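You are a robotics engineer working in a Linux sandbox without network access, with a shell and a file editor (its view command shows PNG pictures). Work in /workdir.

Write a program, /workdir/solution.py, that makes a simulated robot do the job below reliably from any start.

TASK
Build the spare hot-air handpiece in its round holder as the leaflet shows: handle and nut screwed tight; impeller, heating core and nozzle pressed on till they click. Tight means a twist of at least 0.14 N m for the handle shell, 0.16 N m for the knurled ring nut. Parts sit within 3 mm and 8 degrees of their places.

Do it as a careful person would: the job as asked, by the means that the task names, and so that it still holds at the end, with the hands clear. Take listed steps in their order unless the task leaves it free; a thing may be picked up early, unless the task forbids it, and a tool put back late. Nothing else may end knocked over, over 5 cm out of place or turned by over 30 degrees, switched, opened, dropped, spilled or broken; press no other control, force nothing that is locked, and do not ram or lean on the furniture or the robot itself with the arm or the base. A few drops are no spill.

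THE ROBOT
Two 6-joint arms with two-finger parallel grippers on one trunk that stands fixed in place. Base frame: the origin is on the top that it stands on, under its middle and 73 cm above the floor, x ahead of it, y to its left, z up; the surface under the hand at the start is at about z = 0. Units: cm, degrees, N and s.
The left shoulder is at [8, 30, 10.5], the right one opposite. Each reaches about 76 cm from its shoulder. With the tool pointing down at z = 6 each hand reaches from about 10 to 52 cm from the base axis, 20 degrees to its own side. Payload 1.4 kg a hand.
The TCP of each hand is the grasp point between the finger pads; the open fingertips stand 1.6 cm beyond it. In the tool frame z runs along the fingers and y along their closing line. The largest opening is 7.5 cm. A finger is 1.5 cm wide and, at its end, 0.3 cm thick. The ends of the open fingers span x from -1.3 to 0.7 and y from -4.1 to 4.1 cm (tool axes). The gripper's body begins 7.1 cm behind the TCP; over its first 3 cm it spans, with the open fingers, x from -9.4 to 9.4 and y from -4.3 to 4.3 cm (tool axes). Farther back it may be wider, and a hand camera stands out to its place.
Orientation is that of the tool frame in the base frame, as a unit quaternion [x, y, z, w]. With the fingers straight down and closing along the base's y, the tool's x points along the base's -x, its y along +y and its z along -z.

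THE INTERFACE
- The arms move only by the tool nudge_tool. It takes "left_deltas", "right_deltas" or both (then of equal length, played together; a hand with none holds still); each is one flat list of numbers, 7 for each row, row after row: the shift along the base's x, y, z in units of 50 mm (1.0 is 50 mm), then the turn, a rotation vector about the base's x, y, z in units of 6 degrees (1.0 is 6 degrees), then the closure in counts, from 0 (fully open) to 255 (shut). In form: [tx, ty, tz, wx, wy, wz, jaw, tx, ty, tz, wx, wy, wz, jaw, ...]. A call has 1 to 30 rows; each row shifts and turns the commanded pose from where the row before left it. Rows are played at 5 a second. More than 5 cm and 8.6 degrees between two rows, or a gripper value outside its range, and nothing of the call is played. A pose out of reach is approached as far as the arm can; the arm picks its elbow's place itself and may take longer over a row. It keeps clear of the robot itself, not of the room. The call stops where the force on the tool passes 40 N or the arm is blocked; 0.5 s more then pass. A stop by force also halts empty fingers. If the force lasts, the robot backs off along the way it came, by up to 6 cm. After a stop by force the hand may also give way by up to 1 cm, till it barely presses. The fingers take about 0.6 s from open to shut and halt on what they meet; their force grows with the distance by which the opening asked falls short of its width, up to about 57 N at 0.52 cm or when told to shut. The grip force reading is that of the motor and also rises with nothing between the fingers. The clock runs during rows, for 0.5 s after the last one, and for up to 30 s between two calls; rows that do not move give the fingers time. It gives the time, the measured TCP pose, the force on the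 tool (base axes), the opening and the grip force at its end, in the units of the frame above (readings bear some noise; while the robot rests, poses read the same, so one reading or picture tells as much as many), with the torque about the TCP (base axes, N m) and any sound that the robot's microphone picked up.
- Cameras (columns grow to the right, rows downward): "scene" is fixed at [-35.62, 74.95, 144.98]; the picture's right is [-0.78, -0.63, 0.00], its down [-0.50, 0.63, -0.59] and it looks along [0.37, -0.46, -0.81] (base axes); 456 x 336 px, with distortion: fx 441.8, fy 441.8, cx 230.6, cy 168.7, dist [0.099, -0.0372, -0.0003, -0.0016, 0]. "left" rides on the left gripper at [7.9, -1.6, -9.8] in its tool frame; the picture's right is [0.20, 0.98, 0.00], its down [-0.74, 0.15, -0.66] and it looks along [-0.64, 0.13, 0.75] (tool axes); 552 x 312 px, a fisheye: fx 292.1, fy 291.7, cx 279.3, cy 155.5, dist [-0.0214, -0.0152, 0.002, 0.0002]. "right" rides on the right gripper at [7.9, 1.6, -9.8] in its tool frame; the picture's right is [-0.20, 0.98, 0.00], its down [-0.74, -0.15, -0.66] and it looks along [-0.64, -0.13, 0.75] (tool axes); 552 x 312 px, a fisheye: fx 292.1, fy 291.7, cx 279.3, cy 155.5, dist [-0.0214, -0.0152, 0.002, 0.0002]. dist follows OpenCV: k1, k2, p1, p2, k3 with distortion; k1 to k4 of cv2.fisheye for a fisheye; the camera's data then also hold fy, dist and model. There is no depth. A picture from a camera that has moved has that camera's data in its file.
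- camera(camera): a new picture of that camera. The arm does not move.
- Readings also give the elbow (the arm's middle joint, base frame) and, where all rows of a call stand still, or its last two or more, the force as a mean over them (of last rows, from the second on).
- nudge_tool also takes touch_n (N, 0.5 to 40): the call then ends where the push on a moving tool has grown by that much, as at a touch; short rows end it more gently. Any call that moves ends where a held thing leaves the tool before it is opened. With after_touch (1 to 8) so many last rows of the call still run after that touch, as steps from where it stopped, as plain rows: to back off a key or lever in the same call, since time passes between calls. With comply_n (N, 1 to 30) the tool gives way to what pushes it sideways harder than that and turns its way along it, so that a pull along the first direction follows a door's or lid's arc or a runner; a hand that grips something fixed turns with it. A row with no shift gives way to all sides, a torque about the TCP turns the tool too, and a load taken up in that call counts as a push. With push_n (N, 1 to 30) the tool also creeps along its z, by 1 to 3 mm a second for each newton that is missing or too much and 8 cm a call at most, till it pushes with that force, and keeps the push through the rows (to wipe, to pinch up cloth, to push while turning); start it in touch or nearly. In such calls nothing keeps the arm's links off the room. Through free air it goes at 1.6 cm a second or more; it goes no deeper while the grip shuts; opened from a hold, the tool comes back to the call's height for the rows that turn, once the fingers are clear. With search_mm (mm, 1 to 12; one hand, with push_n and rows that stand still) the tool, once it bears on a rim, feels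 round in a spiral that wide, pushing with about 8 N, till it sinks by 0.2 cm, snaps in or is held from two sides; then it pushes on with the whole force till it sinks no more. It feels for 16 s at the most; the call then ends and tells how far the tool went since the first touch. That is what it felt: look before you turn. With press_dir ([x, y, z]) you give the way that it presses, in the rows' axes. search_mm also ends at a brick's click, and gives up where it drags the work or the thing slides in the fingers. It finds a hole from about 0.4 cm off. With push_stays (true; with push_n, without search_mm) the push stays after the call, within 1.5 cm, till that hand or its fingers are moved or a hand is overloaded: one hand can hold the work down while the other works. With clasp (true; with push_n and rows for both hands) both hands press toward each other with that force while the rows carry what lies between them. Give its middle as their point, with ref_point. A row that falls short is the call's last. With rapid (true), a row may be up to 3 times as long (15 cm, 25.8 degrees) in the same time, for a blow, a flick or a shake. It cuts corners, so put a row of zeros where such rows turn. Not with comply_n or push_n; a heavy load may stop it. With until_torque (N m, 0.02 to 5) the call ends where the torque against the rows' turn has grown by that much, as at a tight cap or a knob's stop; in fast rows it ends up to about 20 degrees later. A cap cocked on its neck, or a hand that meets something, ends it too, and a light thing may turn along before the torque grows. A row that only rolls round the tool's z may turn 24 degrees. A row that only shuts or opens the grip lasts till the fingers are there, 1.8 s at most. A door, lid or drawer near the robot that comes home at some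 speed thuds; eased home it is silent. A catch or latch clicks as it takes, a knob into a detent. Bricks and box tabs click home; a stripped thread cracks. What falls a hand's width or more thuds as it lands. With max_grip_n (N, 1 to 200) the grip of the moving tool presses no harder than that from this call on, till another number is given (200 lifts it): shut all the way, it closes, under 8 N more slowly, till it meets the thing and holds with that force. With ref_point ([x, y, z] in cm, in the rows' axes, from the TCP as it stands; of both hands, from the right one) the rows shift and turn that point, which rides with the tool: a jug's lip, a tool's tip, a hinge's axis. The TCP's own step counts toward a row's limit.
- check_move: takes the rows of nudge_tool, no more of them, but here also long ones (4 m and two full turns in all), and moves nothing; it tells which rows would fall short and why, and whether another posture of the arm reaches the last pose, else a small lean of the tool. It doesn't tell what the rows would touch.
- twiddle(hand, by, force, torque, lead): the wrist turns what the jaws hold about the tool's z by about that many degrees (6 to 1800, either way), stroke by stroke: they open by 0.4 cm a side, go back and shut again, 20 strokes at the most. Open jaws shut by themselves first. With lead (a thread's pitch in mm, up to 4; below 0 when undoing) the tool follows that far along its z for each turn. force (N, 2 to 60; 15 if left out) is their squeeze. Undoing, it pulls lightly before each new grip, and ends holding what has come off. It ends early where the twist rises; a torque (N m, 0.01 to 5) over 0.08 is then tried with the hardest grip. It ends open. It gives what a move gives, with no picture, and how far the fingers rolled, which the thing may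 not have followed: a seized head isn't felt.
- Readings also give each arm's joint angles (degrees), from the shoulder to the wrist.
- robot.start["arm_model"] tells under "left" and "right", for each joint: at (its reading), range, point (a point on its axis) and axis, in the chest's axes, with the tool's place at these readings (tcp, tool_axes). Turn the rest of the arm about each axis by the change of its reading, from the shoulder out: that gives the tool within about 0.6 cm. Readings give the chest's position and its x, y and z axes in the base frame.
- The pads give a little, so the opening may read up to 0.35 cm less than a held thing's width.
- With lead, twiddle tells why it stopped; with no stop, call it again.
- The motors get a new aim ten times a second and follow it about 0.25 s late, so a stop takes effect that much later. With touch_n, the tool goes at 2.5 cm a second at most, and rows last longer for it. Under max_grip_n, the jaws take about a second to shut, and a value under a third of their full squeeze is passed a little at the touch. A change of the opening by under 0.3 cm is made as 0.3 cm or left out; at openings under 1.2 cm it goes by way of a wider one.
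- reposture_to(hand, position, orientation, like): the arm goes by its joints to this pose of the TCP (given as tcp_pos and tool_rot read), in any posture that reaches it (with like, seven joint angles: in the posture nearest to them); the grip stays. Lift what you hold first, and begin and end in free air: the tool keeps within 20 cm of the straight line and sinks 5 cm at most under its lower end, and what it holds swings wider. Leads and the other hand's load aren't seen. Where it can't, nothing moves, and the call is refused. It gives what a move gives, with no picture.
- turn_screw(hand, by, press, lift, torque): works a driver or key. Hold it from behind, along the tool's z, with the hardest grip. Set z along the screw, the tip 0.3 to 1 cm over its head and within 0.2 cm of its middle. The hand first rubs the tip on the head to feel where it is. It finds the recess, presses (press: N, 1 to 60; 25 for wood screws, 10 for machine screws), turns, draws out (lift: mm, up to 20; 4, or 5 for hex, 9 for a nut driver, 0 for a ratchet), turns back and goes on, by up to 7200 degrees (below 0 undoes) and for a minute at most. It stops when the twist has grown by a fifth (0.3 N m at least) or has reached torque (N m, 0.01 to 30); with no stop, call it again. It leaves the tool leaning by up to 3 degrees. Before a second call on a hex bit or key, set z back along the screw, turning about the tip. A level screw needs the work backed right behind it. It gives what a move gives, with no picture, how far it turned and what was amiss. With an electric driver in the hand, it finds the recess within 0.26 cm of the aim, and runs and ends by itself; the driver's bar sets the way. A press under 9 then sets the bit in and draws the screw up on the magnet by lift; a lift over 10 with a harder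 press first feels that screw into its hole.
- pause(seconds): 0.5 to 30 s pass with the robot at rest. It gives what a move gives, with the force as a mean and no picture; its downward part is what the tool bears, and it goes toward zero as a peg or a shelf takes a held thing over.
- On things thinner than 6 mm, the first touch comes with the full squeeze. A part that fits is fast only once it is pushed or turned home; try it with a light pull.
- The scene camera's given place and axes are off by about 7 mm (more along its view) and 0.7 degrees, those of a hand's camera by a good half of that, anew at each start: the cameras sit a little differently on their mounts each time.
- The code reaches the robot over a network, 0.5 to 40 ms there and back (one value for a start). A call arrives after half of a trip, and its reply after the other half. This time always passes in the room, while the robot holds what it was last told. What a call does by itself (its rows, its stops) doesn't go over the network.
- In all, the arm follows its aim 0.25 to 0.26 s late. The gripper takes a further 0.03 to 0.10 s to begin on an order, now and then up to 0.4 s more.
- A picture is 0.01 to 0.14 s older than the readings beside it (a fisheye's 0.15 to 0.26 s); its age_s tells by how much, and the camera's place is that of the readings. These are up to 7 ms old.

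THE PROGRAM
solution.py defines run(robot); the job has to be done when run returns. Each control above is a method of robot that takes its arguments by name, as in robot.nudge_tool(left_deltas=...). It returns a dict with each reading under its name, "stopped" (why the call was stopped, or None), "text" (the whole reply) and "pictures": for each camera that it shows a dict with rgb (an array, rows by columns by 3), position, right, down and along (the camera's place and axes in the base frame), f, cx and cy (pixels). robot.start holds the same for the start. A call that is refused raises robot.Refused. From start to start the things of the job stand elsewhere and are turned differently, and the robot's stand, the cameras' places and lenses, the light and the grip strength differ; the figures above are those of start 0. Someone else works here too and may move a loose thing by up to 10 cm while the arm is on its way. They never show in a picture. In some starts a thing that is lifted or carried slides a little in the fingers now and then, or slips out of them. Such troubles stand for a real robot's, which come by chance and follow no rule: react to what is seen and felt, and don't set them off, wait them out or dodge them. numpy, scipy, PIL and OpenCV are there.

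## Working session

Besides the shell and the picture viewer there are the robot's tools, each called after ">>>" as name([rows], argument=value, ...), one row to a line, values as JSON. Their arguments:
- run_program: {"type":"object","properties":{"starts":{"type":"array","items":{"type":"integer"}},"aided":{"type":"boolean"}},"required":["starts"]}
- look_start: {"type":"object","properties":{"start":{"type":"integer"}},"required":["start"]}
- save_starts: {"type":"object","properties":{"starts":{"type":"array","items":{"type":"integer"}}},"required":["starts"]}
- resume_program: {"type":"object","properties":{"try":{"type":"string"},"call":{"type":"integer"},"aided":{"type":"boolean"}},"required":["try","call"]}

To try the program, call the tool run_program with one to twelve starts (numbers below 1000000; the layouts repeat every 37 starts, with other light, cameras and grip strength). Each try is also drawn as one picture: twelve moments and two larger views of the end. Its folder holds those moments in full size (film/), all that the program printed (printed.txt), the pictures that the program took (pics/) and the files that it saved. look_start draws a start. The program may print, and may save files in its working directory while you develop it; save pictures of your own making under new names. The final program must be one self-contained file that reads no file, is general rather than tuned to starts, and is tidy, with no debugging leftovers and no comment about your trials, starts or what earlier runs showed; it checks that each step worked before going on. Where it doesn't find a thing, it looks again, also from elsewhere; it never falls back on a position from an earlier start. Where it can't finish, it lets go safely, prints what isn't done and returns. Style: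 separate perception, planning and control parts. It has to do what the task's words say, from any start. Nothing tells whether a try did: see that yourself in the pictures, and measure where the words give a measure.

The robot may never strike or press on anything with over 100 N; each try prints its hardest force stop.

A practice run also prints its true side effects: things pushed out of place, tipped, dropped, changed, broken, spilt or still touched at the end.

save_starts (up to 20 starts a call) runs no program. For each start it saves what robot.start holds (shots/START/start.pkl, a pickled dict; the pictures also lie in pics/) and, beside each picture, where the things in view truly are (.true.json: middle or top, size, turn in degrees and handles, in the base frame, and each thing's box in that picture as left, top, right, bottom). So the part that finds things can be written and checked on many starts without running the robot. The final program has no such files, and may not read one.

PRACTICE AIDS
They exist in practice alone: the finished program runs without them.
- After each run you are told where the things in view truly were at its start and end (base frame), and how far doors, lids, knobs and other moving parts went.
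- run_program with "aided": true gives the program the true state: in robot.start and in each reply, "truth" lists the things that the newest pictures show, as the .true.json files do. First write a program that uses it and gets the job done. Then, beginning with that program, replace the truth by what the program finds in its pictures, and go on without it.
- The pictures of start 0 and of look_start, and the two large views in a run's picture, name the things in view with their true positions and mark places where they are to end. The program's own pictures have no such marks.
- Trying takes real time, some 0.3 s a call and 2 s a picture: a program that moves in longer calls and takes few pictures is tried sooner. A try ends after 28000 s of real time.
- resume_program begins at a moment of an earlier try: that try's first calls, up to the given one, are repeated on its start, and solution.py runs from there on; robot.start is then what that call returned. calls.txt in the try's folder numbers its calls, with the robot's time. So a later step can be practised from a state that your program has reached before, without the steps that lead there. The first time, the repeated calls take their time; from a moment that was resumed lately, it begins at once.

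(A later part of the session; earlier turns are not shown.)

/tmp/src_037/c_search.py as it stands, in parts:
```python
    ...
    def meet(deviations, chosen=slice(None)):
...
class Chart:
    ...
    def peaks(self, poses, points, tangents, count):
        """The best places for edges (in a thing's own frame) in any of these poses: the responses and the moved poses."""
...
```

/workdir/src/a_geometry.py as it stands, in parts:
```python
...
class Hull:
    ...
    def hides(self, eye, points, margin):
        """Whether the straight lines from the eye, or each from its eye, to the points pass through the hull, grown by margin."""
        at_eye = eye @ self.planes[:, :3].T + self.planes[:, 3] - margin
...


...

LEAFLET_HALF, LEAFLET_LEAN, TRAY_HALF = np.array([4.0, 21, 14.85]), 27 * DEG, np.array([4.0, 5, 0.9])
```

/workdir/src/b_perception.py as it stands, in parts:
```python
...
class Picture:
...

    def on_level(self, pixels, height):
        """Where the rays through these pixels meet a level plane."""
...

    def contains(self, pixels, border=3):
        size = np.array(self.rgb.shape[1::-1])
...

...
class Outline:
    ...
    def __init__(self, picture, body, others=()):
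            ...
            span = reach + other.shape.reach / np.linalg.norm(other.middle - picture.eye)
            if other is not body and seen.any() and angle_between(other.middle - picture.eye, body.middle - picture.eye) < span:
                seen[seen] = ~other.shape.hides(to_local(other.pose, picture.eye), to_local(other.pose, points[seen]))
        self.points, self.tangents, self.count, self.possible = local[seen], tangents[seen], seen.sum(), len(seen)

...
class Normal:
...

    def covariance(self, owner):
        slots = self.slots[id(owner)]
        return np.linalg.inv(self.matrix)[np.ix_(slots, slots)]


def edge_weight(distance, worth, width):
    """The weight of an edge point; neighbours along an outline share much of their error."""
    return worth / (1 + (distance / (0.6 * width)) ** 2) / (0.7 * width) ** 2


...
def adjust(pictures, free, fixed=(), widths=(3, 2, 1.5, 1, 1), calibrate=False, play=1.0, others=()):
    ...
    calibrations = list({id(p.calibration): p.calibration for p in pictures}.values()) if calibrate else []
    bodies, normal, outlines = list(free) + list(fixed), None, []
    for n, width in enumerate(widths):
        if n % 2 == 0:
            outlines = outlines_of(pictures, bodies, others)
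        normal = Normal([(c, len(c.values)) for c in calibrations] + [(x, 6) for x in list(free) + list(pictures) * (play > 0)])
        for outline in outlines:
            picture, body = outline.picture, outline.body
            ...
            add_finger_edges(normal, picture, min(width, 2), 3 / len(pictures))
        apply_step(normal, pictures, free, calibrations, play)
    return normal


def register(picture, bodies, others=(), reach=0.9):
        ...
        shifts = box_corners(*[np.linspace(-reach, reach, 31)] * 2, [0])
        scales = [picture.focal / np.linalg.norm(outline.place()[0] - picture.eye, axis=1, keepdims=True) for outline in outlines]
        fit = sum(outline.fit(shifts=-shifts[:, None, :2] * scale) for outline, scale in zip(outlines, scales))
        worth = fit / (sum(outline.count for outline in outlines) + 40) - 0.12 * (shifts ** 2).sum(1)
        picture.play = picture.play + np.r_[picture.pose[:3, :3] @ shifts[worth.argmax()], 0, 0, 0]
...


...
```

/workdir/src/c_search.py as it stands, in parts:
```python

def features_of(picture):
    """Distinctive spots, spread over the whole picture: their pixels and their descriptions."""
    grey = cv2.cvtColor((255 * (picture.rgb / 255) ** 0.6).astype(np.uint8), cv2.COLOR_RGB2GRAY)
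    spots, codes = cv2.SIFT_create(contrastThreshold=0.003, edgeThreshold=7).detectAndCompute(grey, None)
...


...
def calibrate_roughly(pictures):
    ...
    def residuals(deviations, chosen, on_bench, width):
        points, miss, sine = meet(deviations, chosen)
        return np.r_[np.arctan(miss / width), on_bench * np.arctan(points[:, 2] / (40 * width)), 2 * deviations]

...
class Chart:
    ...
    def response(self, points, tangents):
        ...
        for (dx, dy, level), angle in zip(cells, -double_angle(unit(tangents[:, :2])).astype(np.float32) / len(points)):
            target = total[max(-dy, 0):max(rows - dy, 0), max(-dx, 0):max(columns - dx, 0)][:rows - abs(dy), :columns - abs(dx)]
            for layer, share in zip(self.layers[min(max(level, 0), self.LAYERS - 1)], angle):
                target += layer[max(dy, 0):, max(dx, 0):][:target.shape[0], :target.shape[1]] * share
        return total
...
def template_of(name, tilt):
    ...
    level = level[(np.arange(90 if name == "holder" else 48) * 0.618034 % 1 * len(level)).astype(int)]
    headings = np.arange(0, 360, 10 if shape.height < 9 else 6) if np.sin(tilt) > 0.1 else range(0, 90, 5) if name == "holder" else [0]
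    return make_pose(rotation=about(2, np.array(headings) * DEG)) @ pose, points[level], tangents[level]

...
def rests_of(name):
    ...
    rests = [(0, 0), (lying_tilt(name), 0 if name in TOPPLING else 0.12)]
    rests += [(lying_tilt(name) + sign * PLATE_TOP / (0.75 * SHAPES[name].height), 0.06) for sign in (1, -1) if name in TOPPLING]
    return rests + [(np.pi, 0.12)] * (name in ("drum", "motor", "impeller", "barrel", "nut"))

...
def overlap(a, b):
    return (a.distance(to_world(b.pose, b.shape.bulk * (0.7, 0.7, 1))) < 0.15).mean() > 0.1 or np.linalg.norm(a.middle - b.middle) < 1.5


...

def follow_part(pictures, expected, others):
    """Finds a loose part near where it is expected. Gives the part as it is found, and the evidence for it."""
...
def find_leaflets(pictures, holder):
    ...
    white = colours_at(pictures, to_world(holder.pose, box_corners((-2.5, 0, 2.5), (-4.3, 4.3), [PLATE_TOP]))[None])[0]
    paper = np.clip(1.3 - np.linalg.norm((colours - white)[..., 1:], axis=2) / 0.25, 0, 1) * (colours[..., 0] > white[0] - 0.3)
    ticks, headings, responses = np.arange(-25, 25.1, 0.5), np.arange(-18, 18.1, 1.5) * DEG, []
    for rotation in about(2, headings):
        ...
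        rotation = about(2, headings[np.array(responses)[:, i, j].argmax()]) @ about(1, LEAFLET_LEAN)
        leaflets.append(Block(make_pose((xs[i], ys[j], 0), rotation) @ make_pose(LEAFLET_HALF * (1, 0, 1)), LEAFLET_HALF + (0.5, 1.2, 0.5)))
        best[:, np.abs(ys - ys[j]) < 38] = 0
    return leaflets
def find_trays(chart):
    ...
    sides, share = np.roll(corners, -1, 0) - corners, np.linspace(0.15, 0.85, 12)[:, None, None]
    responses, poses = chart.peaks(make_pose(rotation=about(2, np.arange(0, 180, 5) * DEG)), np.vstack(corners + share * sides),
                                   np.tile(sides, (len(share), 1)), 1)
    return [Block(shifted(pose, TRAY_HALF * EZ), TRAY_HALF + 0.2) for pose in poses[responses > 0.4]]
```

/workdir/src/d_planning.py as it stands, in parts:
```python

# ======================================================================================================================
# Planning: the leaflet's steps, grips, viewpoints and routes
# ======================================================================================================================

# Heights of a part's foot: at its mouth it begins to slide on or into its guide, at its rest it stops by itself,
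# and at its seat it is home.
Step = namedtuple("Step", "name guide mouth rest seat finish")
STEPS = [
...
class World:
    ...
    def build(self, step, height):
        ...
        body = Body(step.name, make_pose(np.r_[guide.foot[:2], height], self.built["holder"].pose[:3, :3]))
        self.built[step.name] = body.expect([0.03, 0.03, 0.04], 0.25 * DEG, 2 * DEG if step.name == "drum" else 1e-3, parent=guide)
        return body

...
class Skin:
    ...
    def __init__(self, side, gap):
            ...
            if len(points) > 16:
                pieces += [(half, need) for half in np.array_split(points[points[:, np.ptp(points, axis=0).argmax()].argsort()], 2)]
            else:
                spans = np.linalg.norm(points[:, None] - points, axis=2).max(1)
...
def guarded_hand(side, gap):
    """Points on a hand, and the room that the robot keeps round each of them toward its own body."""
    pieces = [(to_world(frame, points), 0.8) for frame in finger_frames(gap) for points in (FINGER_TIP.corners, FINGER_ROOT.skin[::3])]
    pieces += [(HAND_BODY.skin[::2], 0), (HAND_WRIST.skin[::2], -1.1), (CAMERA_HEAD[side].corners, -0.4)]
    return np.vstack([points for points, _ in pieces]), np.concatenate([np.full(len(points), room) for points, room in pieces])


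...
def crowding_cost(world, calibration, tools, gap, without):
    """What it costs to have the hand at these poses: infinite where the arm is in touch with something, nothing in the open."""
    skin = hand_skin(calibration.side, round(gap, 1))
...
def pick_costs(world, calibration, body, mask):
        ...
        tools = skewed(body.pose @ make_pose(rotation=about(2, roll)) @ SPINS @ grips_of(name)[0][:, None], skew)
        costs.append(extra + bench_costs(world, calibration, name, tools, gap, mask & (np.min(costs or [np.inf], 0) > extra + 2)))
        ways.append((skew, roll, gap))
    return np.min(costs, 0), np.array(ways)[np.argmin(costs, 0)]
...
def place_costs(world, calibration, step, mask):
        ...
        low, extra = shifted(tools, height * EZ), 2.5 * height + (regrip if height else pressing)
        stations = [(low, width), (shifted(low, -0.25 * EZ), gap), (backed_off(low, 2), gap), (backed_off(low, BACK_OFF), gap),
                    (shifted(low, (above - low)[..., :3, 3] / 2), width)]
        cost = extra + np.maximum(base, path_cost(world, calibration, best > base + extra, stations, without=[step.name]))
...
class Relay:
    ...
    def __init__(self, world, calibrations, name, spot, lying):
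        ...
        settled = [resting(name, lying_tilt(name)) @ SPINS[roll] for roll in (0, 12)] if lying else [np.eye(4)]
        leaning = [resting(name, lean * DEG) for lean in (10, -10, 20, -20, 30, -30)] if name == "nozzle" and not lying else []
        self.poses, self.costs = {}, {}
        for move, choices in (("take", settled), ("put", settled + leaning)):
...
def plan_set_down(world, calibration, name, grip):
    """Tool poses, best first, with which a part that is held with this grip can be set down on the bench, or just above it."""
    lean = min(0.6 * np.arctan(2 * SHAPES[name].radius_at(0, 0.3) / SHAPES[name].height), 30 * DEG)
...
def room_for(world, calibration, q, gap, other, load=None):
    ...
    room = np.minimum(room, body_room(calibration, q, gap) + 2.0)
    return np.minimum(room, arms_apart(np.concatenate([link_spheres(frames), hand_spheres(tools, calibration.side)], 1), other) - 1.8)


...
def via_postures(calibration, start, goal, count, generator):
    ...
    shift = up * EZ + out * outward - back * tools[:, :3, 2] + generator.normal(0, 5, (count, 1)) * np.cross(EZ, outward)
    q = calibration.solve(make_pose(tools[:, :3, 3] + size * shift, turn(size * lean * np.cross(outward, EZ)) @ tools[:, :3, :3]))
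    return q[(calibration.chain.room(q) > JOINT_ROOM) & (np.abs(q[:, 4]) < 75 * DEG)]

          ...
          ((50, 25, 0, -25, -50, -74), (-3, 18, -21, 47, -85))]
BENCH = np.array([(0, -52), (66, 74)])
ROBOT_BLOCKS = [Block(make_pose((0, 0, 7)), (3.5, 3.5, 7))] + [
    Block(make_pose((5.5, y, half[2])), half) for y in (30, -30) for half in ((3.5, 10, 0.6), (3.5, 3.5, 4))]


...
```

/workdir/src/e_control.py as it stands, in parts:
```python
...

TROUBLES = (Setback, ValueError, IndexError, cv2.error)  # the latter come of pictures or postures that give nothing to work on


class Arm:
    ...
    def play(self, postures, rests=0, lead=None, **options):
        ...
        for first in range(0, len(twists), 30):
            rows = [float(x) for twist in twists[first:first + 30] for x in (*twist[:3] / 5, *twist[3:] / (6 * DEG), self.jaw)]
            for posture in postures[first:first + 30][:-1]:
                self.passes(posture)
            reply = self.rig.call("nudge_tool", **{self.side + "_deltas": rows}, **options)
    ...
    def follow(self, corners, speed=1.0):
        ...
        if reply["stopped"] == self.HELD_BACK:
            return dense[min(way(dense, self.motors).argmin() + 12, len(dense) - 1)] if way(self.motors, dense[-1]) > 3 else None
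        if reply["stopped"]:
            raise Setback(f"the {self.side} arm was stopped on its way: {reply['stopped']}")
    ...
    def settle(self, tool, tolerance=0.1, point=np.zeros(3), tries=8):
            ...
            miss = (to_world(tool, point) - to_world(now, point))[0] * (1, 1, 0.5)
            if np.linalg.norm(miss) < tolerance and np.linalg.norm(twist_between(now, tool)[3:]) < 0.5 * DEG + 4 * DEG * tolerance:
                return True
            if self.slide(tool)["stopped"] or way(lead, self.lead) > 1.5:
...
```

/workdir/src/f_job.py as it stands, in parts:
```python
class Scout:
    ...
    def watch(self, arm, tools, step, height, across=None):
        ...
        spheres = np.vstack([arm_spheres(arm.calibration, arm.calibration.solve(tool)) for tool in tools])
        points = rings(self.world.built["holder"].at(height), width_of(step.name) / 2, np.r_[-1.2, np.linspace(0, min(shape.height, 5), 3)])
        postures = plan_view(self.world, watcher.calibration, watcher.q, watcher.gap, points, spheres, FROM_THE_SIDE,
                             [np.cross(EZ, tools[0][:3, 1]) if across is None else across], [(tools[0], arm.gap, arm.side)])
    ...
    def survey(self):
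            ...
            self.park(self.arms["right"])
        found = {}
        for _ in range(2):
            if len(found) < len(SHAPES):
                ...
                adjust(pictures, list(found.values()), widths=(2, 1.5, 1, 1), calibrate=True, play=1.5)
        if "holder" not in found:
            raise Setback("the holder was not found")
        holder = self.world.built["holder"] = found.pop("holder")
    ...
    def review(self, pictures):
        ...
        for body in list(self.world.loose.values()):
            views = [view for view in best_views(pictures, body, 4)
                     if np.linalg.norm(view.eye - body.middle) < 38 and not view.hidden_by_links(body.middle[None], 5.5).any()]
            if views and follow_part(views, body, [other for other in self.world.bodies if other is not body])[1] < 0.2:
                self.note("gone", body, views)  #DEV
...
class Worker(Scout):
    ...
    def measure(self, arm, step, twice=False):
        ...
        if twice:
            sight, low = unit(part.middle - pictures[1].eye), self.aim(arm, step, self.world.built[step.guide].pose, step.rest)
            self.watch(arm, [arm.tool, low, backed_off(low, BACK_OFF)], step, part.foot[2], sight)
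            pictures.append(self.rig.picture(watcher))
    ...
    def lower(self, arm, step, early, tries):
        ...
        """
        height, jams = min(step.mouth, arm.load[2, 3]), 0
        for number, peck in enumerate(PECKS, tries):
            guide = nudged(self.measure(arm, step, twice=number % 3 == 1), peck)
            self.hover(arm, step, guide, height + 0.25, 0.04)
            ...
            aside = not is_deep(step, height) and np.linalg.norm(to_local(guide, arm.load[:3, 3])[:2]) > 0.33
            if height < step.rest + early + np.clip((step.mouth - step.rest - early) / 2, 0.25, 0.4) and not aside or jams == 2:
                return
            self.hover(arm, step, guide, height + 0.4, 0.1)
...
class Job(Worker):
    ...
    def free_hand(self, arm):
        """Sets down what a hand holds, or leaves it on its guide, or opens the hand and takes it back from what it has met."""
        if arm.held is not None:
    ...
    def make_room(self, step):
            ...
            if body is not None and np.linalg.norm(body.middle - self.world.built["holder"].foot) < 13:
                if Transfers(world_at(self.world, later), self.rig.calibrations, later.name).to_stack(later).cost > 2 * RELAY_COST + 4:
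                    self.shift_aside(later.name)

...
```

```bash
cd /workdir; export OMP_NUM_THREADS=1 OPENBLAS_NUM_THREADS=1; cp -r src /tmp/src_039; cat > /tmp/e.py <<'E'
exec(open('dev/ed.py').read())
edit('a_geometry.py',('''"""Whether the straight lines from the eye, or each from its eye, to the points pass through the hull, grown by margin."""''','''"""Whether the lines from the eye, or each from its eye, to the points pass through the hull, grown by margin."""'''))
edit('b_perception.py',
(('''    def on_level(self''','''    def contains('''),''),
(('''
    def covariance(self''','''

def edge_weight'''),''),
('''            if other is not body and seen.any() and angle_between(other.middle - picture.eye, body.middle - picture.eye) < span:
''','''            in_line = angle_between(other.middle - picture.eye, body.middle - picture.eye) < span
            if other is not body and in_line and seen.any():
'''),
('''        normal = Normal([(c, len(c.values)) for c in calibrations] + [(x, 6) for x in list(free) + list(pictures) * (play > 0)])
''','''        normal = Normal([(calibration, len(calibration.values)) for calibration in calibrations]
                        + [(owner, 6) for owner in list(free) + list(pictures) * (play > 0)])
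'''),
('''    bodies, normal, outlines = list(free) + list(fixed), None, []
''','''    bodies, outlines = list(free) + list(fixed), []
'''),
('''        apply_step(normal, pictures, free, calibrations, play)
    return normal
''','''        apply_step(normal, pictures, free, calibrations, play)
'''),
('''        scales = [picture.focal / np.linalg.norm(outline.place()[0] - picture.eye, axis=1, keepdims=True) for outline in outlines]
''','''        scales = [picture.focal / np.linalg.norm(outline.place()[0] - picture.eye, axis=1, keepdims=True)
                  for outline in outlines]
'''))
edit('c_search.py',
('''        points, miss, sine = meet(deviations, chosen)
''','''        points, miss, _ = meet(deviations, chosen)
'''),
('''            target = total[max(-dy, 0):max(rows - dy, 0), max(-dx, 0):max(columns - dx, 0)][:rows - abs(dy), :columns - abs(dx)]
''','''            target = total[max(-dy, 0):max(rows - dy, 0), max(-dx, 0):max(columns - dx, 0)]
            target = target[:rows - abs(dy), :columns - abs(dx)]
'''),
('''    headings = np.arange(0, 360, 10 if shape.height < 9 else 6) if np.sin(tilt) > 0.1 else range(0, 90, 5) if name == "holder" else [0]
''','''    if np.sin(tilt) > 0.1:
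        headings = range(0, 360, 10 if shape.height < 9 else 6)
    else:
        headings = range(0, 90, 5) if name == "holder" else [0]
'''),
('''    rests += [(lying_tilt(name) + sign * PLATE_TOP / (0.75 * SHAPES[name].height), 0.06) for sign in (1, -1) if name in TOPPLING]
''','''    if name in TOPPLING:
        rests += [(lying_tilt(name) + sign * PLATE_TOP / (0.75 * SHAPES[name].height), 0.06) for sign in (1, -1)]
'''),
('''    return (a.distance(to_world(b.pose, b.shape.bulk * (0.7, 0.7, 1))) < 0.15).mean() > 0.1 or np.linalg.norm(a.middle - b.middle) < 1.5
''','''    shared = (a.distance(to_world(b.pose, b.shape.bulk * (0.7, 0.7, 1))) < 0.15).mean()
    return shared > 0.1 or np.linalg.norm(a.middle - b.middle) < 1.5
'''),
('''    paper = np.clip(1.3 - np.linalg.norm((colours - white)[..., 1:], axis=2) / 0.25, 0, 1) * (colours[..., 0] > white[0] - 0.3)
''','''    bright = colours[..., 0] > white[0] - 0.3
    paper = np.clip(1.3 - np.linalg.norm((colours - white)[..., 1:], axis=2) / 0.25, 0, 1) * bright
'''),
('''        leaflets.append(Block(make_pose((xs[i], ys[j], 0), rotation) @ make_pose(LEAFLET_HALF * (1, 0, 1)), LEAFLET_HALF + (0.5, 1.2, 0.5)))
''','''        middle = make_pose((xs[i], ys[j], 0), rotation) @ make_pose(LEAFLET_HALF * (1, 0, 1))
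        leaflets.append(Block(middle, LEAFLET_HALF + (0.5, 1.2, 0.5)))
'''),
('''    responses, poses = chart.peaks(make_pose(rotation=about(2, np.arange(0, 180, 5) * DEG)), np.vstack(corners + share * sides),
                                   np.tile(sides, (len(share), 1)), 1)
''','''    headings = make_pose(rotation=about(2, np.arange(0, 180, 5) * DEG))
    responses, poses = chart.peaks(headings, np.vstack(corners + share * sides), np.tile(sides, (len(share), 1)), 1)
'''),
('''def follow_part(''','''def find_all(pictures, found):
    """Searches the bench for whatever is not among the found parts, and refines the calibration on them all."""
    for _ in range(2):
        names = [name for name in SHAPES if name not in found]
        if names:
            found = found | find_parts(pictures, names, list(found.values()), ROBOT_BLOCKS, *BENCH)
            adjust(pictures, list(found.values()), widths=(2, 1.5, 1, 1), calibrate=True, play=1.5)
    return found


def follow_part('''),
('''

def features_of(picture):''','''

# ======================================================================================================================
# Perception: the search for the holder, the parts and the furniture
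# ======================================================================================================================

def features_of(picture):'''))
blocks='''BENCH = np.array([(0, -52), (66, 74)])
ROBOT_BLOCKS = [Block(make_pose((0, 0, 7)), (3.5, 3.5, 7))] + [
    Block(make_pose((5.5, y, half[2])), half) for y in (30, -30) for half in ((3.5, 10, 0.6), (3.5, 3.5, 4))]
'''
edit('a_geometry.py',('''LEAFLET_HALF, LEAFLET_LEAN, TRAY_HALF = np.array([4.0, 21, 14.85]), 27 * DEG, np.array([4.0, 5, 0.9])
''','''LEAFLET_HALF, LEAFLET_LEAN, TRAY_HALF = np.array([4.0, 21, 14.85]), 27 * DEG, np.array([4.0, 5, 0.9])
# The corners of the piece of the bench that the arms can see, and the robot's trunk and footings on it.
'''+blocks))
edit('d_planning.py',(blocks,''),
('''        self.built[step.name] = body.expect([0.03, 0.03, 0.04], 0.25 * DEG, 2 * DEG if step.name == "drum" else 1e-3, parent=guide)
''','''        spin = 2 * DEG if step.name == "drum" else 1e-3
        self.built[step.name] = body.expect([0.03, 0.03, 0.04], 0.25 * DEG, spin, parent=guide)
'''),
('''                pieces += [(half, need) for half in np.array_split(points[points[:, np.ptp(points, axis=0).argmax()].argsort()], 2)]
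''','''                lengthwise = points[:, np.ptp(points, axis=0).argmax()].argsort()
                pieces += [(half, need) for half in np.array_split(points[lengthwise], 2)]
'''),
('''    pieces = [(to_world(frame, points), 0.8) for frame in finger_frames(gap) for points in (FINGER_TIP.corners, FINGER_ROOT.skin[::3])]
''','''    pieces = [(to_world(frame, points), 0.8) for frame in finger_frames(gap)
              for points in (FINGER_TIP.corners, FINGER_ROOT.skin[::3])]
'''),
('''    return np.vstack([points for points, _ in pieces]), np.concatenate([np.full(len(points), room) for points, room in pieces])
''','''    rooms = [np.full(len(points), room) for points, room in pieces]
    return np.vstack([points for points, _ in pieces]), np.concatenate(rooms)
'''),
('''"""What it costs to have the hand at these poses: infinite where the arm is in touch with something, nothing in the open."""''','''"""What it costs to have the hand at these poses: infinite where the arm touches something, nothing in the open."""'''),
('''        costs.append(extra + bench_costs(world, calibration, name, tools, gap, mask & (np.min(costs or [np.inf], 0) > extra + 2)))
''','''        worth_trying = mask & (np.min(costs or [np.inf], 0) > extra + 2)
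        costs.append(extra + bench_costs(world, calibration, name, tools, gap, worth_trying))
'''),
('''(backed_off(low, 2), gap), (backed_off(low, BACK_OFF), gap),
                    (shifted(low,''','''(backed_off(low, 2), gap),
                    (backed_off(low, BACK_OFF), gap), (shifted(low,'''),
('''        leaning = [resting(name, lean * DEG) for lean in (10, -10, 20, -20, 30, -30)] if name == "nozzle" and not lying else []
''','''        leaning = [resting(name, lean * DEG) for lean in (10, -10, 20, -20, 30, -30) if name == "nozzle" and not lying]
'''),
('''"""Tool poses, best first, with which a part that is held with this grip can be set down on the bench, or just above it."""''','''"""Tool poses, best first, that set a part with this grip down on the bench, or just above it."""'''),
('''    return np.minimum(room, arms_apart(np.concatenate([link_spheres(frames), hand_spheres(tools, calibration.side)], 1), other) - 1.8)
''','''    spheres = np.concatenate([link_spheres(frames), hand_spheres(tools, calibration.side)], 1)
    return np.minimum(room, arms_apart(spheres, other) - 1.8)
'''),
('''    q = calibration.solve(make_pose(tools[:, :3, 3] + size * shift, turn(size * lean * np.cross(outward, EZ)) @ tools[:, :3, :3]))
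''','''    leaned = turn(size * lean * np.cross(outward, EZ)) @ tools[:, :3, :3]
    q = calibration.solve(make_pose(tools[:, :3, 3] + size * shift, leaned))
'''))
edit('e_control.py',
('''TROUBLES = (Setback, ValueError, IndexError, cv2.error)  # the latter come of pictures or postures that give nothing to work on
''','''# Besides the setbacks, these come of pictures or postures that give nothing to work on.
TROUBLES = (Setback, ValueError, LookupError, cv2.error)
'''),
('''            rows = [float(x) for twist in twists[first:first + 30] for x in (*twist[:3] / 5, *twist[3:] / (6 * DEG), self.jaw)]
''','''            rows = [float(x) for twist in twists[first:first + 30]
                    for x in (*twist[:3] / 5, *twist[3:] / (6 * DEG), self.jaw)]
'''),
('''            return dense[min(way(dense, self.motors).argmin() + 12, len(dense) - 1)] if way(self.motors, dense[-1]) > 3 else None
''','''            just_ahead = dense[min(way(dense, self.motors).argmin() + 12, len(dense) - 1)]
            return just_ahead if way(self.motors, dense[-1]) > 3 else None
'''),
('''            if np.linalg.norm(miss) < tolerance and np.linalg.norm(twist_between(now, tool)[3:]) < 0.5 * DEG + 4 * DEG * tolerance:
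''','''            askew = np.linalg.norm(twist_between(now, tool)[3:])
            if np.linalg.norm(miss) < tolerance and askew < 0.5 * DEG + 4 * DEG * tolerance:
'''))
edit('f_job.py',
('''        points = rings(self.world.built["holder"].at(height), width_of(step.name) / 2, np.r_[-1.2, np.linspace(0, min(shape.height, 5), 3)])
''','''        heights = np.r_[-1.2, np.linspace(0, min(shape.height, 5), 3)]
        points = rings(self.world.built["holder"].at(height), width_of(step.name) / 2, heights)
'''),
(('''        found = {}
        for _ in range(2):''','''        if "holder" not in found:
            raise'''),'''        found = find_all(pictures, {})
        if "holder" not in found:
            for y in np.linspace(*BENCH[:, 1], 7)[1:-1]:
                pictures += self.look_at(np.r_[BENCH[:, 0].mean(), y, 0], FROM_ABOVE, 2)
            found = find_all(pictures, found)
'''),
('''            views = [view for view in best_views(pictures, body, 4)
                     if np.linalg.norm(view.eye - body.middle) < 38 and not view.hidden_by_links(body.middle[None], 5.5).any()]
''','''            views = [view for view in best_views(pictures, body, 4) if np.linalg.norm(view.eye - body.middle) < 38
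                     and not view.hidden_by_links(body.middle[None], 5.5).any()]
'''),
('''            sight, low = unit(part.middle - pictures[1].eye), self.aim(arm, step, self.world.built[step.guide].pose, step.rest)
''','''            sight = unit(part.middle - pictures[1].eye)
            low = self.aim(arm, step, self.world.built[step.guide].pose, step.rest)
'''),
('''            if height < step.rest + early + np.clip((step.mouth - step.rest - early) / 2, 0.25, 0.4) and not aside or jams == 2:
''','''            if height < low_enough and not aside or jams == 2:
'''),
('''        height, jams = min(step.mouth, arm.load[2, 3]), 0
''','''        height, jams = min(step.mouth, arm.load[2, 3]), 0
        low_enough = step.rest + early + np.clip((step.mouth - step.rest - early) / 2, 0.25, 0.4)
'''),
('''"""Sets down what a hand holds, or leaves it on its guide, or opens the hand and takes it back from what it has met."""''','''"""Sets down what a hand holds, or leaves it on its guide, or takes the open hand back from what it has met."""'''),
('''                if Transfers(world_at(self.world, later), self.rig.calibrations, later.name).to_stack(later).cost > 2 * RELAY_COST + 4:
''','''                plan = Transfers(world_at(self.world, later), self.rig.calibrations, later.name).to_stack(later)
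                if plan.cost > 2 * RELAY_COST + 4:
'''))
E
python /tmp/e.py && python dev/fin.py; grep -n "= adjust(\|return adjust" src/*.py dev/aid.py; python -c "
import importlib.util,time
t=time.time(); s=importlib.util.spec_from_file_location('s','solution.py'); m=importlib.util.module_from_spec(s); s.loader.exec_module(m); print('ok',time.time()-t)"
cat > dev/nohold.py <<'E'
def run(robot):
    global find_all
    job=Job(Spy(robot)); real=find_all; calls=[]
    def find_all(pictures,found):
        r=real(pictures,found); calls.append(1); log('FIND',len(pictures),len(r))
        if len(calls)==1: r.pop('holder')
        return r
    try: job.survey(); job.do(STEPS[0])
    except Exception: log('CRASH',traceback.format_exc())
    log('END',job.world.built['holder'].foot,job.missing)
E
python dev/mk.py dev/nohold.py
```

```text
unused arg holder_marks eye
2779 lines; longest 126 ; over 130: 0 ; over 120: 68
ok 0.765763521194458
```

>>> run_program(starts=[80], aided=true)

```text
start 80: the program ran to its end; ended at 290 s after 140 calls; force stops 0; side effects: none; picture: runs/040_start80/film.png
truly, at the start (base frame, cm): blower drum middle [28.5, 23.6, 2.0], turned -171.0 degrees; blower motor middle [41.8, 24.2, 2.6], turned 117.0 degrees; yellow damper ring middle [8.6, 12.7, 1.4], turned -179.0 degrees; blue grip sleeve middle [19.6, 7.8, 2.5], turned 173.0 degrees; red trim ring middle [29.2, -14.5, 0.6], turned -4.0 degrees; mica sleeve middle [39.8, -6.8, 2.5], turned -132.0 degrees; steel barrel middle [20.1, -14.9, 3.7], turned -73.0 degrees; orange insulating ring middle [37.3, 17.1, 0.4], turned -175.0 degrees; perforated heat guard middle [27.1, -2.5, 1.6], turned 161.0 degrees; white impeller middle [20.4, -5.9, 0.7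], turned -104.0 degrees; handle shell middle [35.4, 39.7, 2.3], turned 113.0 degrees; ceramic heating core middle [25.8, 15.6, 0.9], turned 153.0 degrees; knurled ring nut middle [41.0, 5.2, 1.4], turned 135.0 degrees; brass nozzle middle [33.5, -2.4, 1.4], turned 110.0 degrees; scrap tray middle [26.5, -36.5, 0.9], turned -90.0 degrees; leaflet middle [49.4, -47.0, 13.3], turned -90.0 degrees
truly, at the end (base frame, cm): blower drum middle [32.0, 4.0, 2.8], turned -90.0 degrees; blower motor middle [41.8, 24.2, 2.6], turned 117.0 degrees; yellow damper ring middle [8.6, 12.7, 1.4], turned -179.0 degrees; blue grip sleeve middle [19.6, 7.8, 2.5], turned 173.0 degrees; red trim ring middle [29.2, -14.5, 0.6], turned -4.0 degrees; mica sleeve middle [39.8, -6.8, 2.5], turned -132.0 degrees; steel barrel middle [20.1, -14.9, 3.7], turned -73.0 degrees; orange insulating ring middle [37.3, 17.1, 0.4], turned -175.0 degrees; perforated heat guard middle [27.1, -2.5, 1.6], turned 161.0 degrees; white impeller middle [20.4, -5.9, 0.7], turned -104.0 degrees; handle shell middle [35.4, 39.7, 2.3], turned 113.0 degrees; ceramic heating core middle [25.8, 15.6, 0.9], turned 153.0 degrees; knurled ring nut middle [41.0, 5.2, 1.4], turned 135.0 degrees; brass nozzle middle [33.5, -2.4, 1.4], turned 110.0 degrees; leaflet middle [57.5, 11.8, 13.3], turned -95.0 degrees; scrap tray middle [26.5, -36.5, 0.9], turned -90.0 degrees
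```

```bash
cd /workdir; grep -E "FIND|END|CRASH" runs/040_start80/log.txt | cut -c1-200; python dev/fin.py; grep -c "DEV\|truth\|open(" solution.py; md5sum solution.py; cp solution.py /tmp/final_v1.py
```

```text
FIND 34 15
FIND 44 15
END [33.48  3.91 -0.04] {}
unused arg holder_marks eye
2779 lines; longest 126 ; over 130: 0 ; over 120: 68
0
a8ad4df24dcc33014ddeb1594c63645e  solution.py
```

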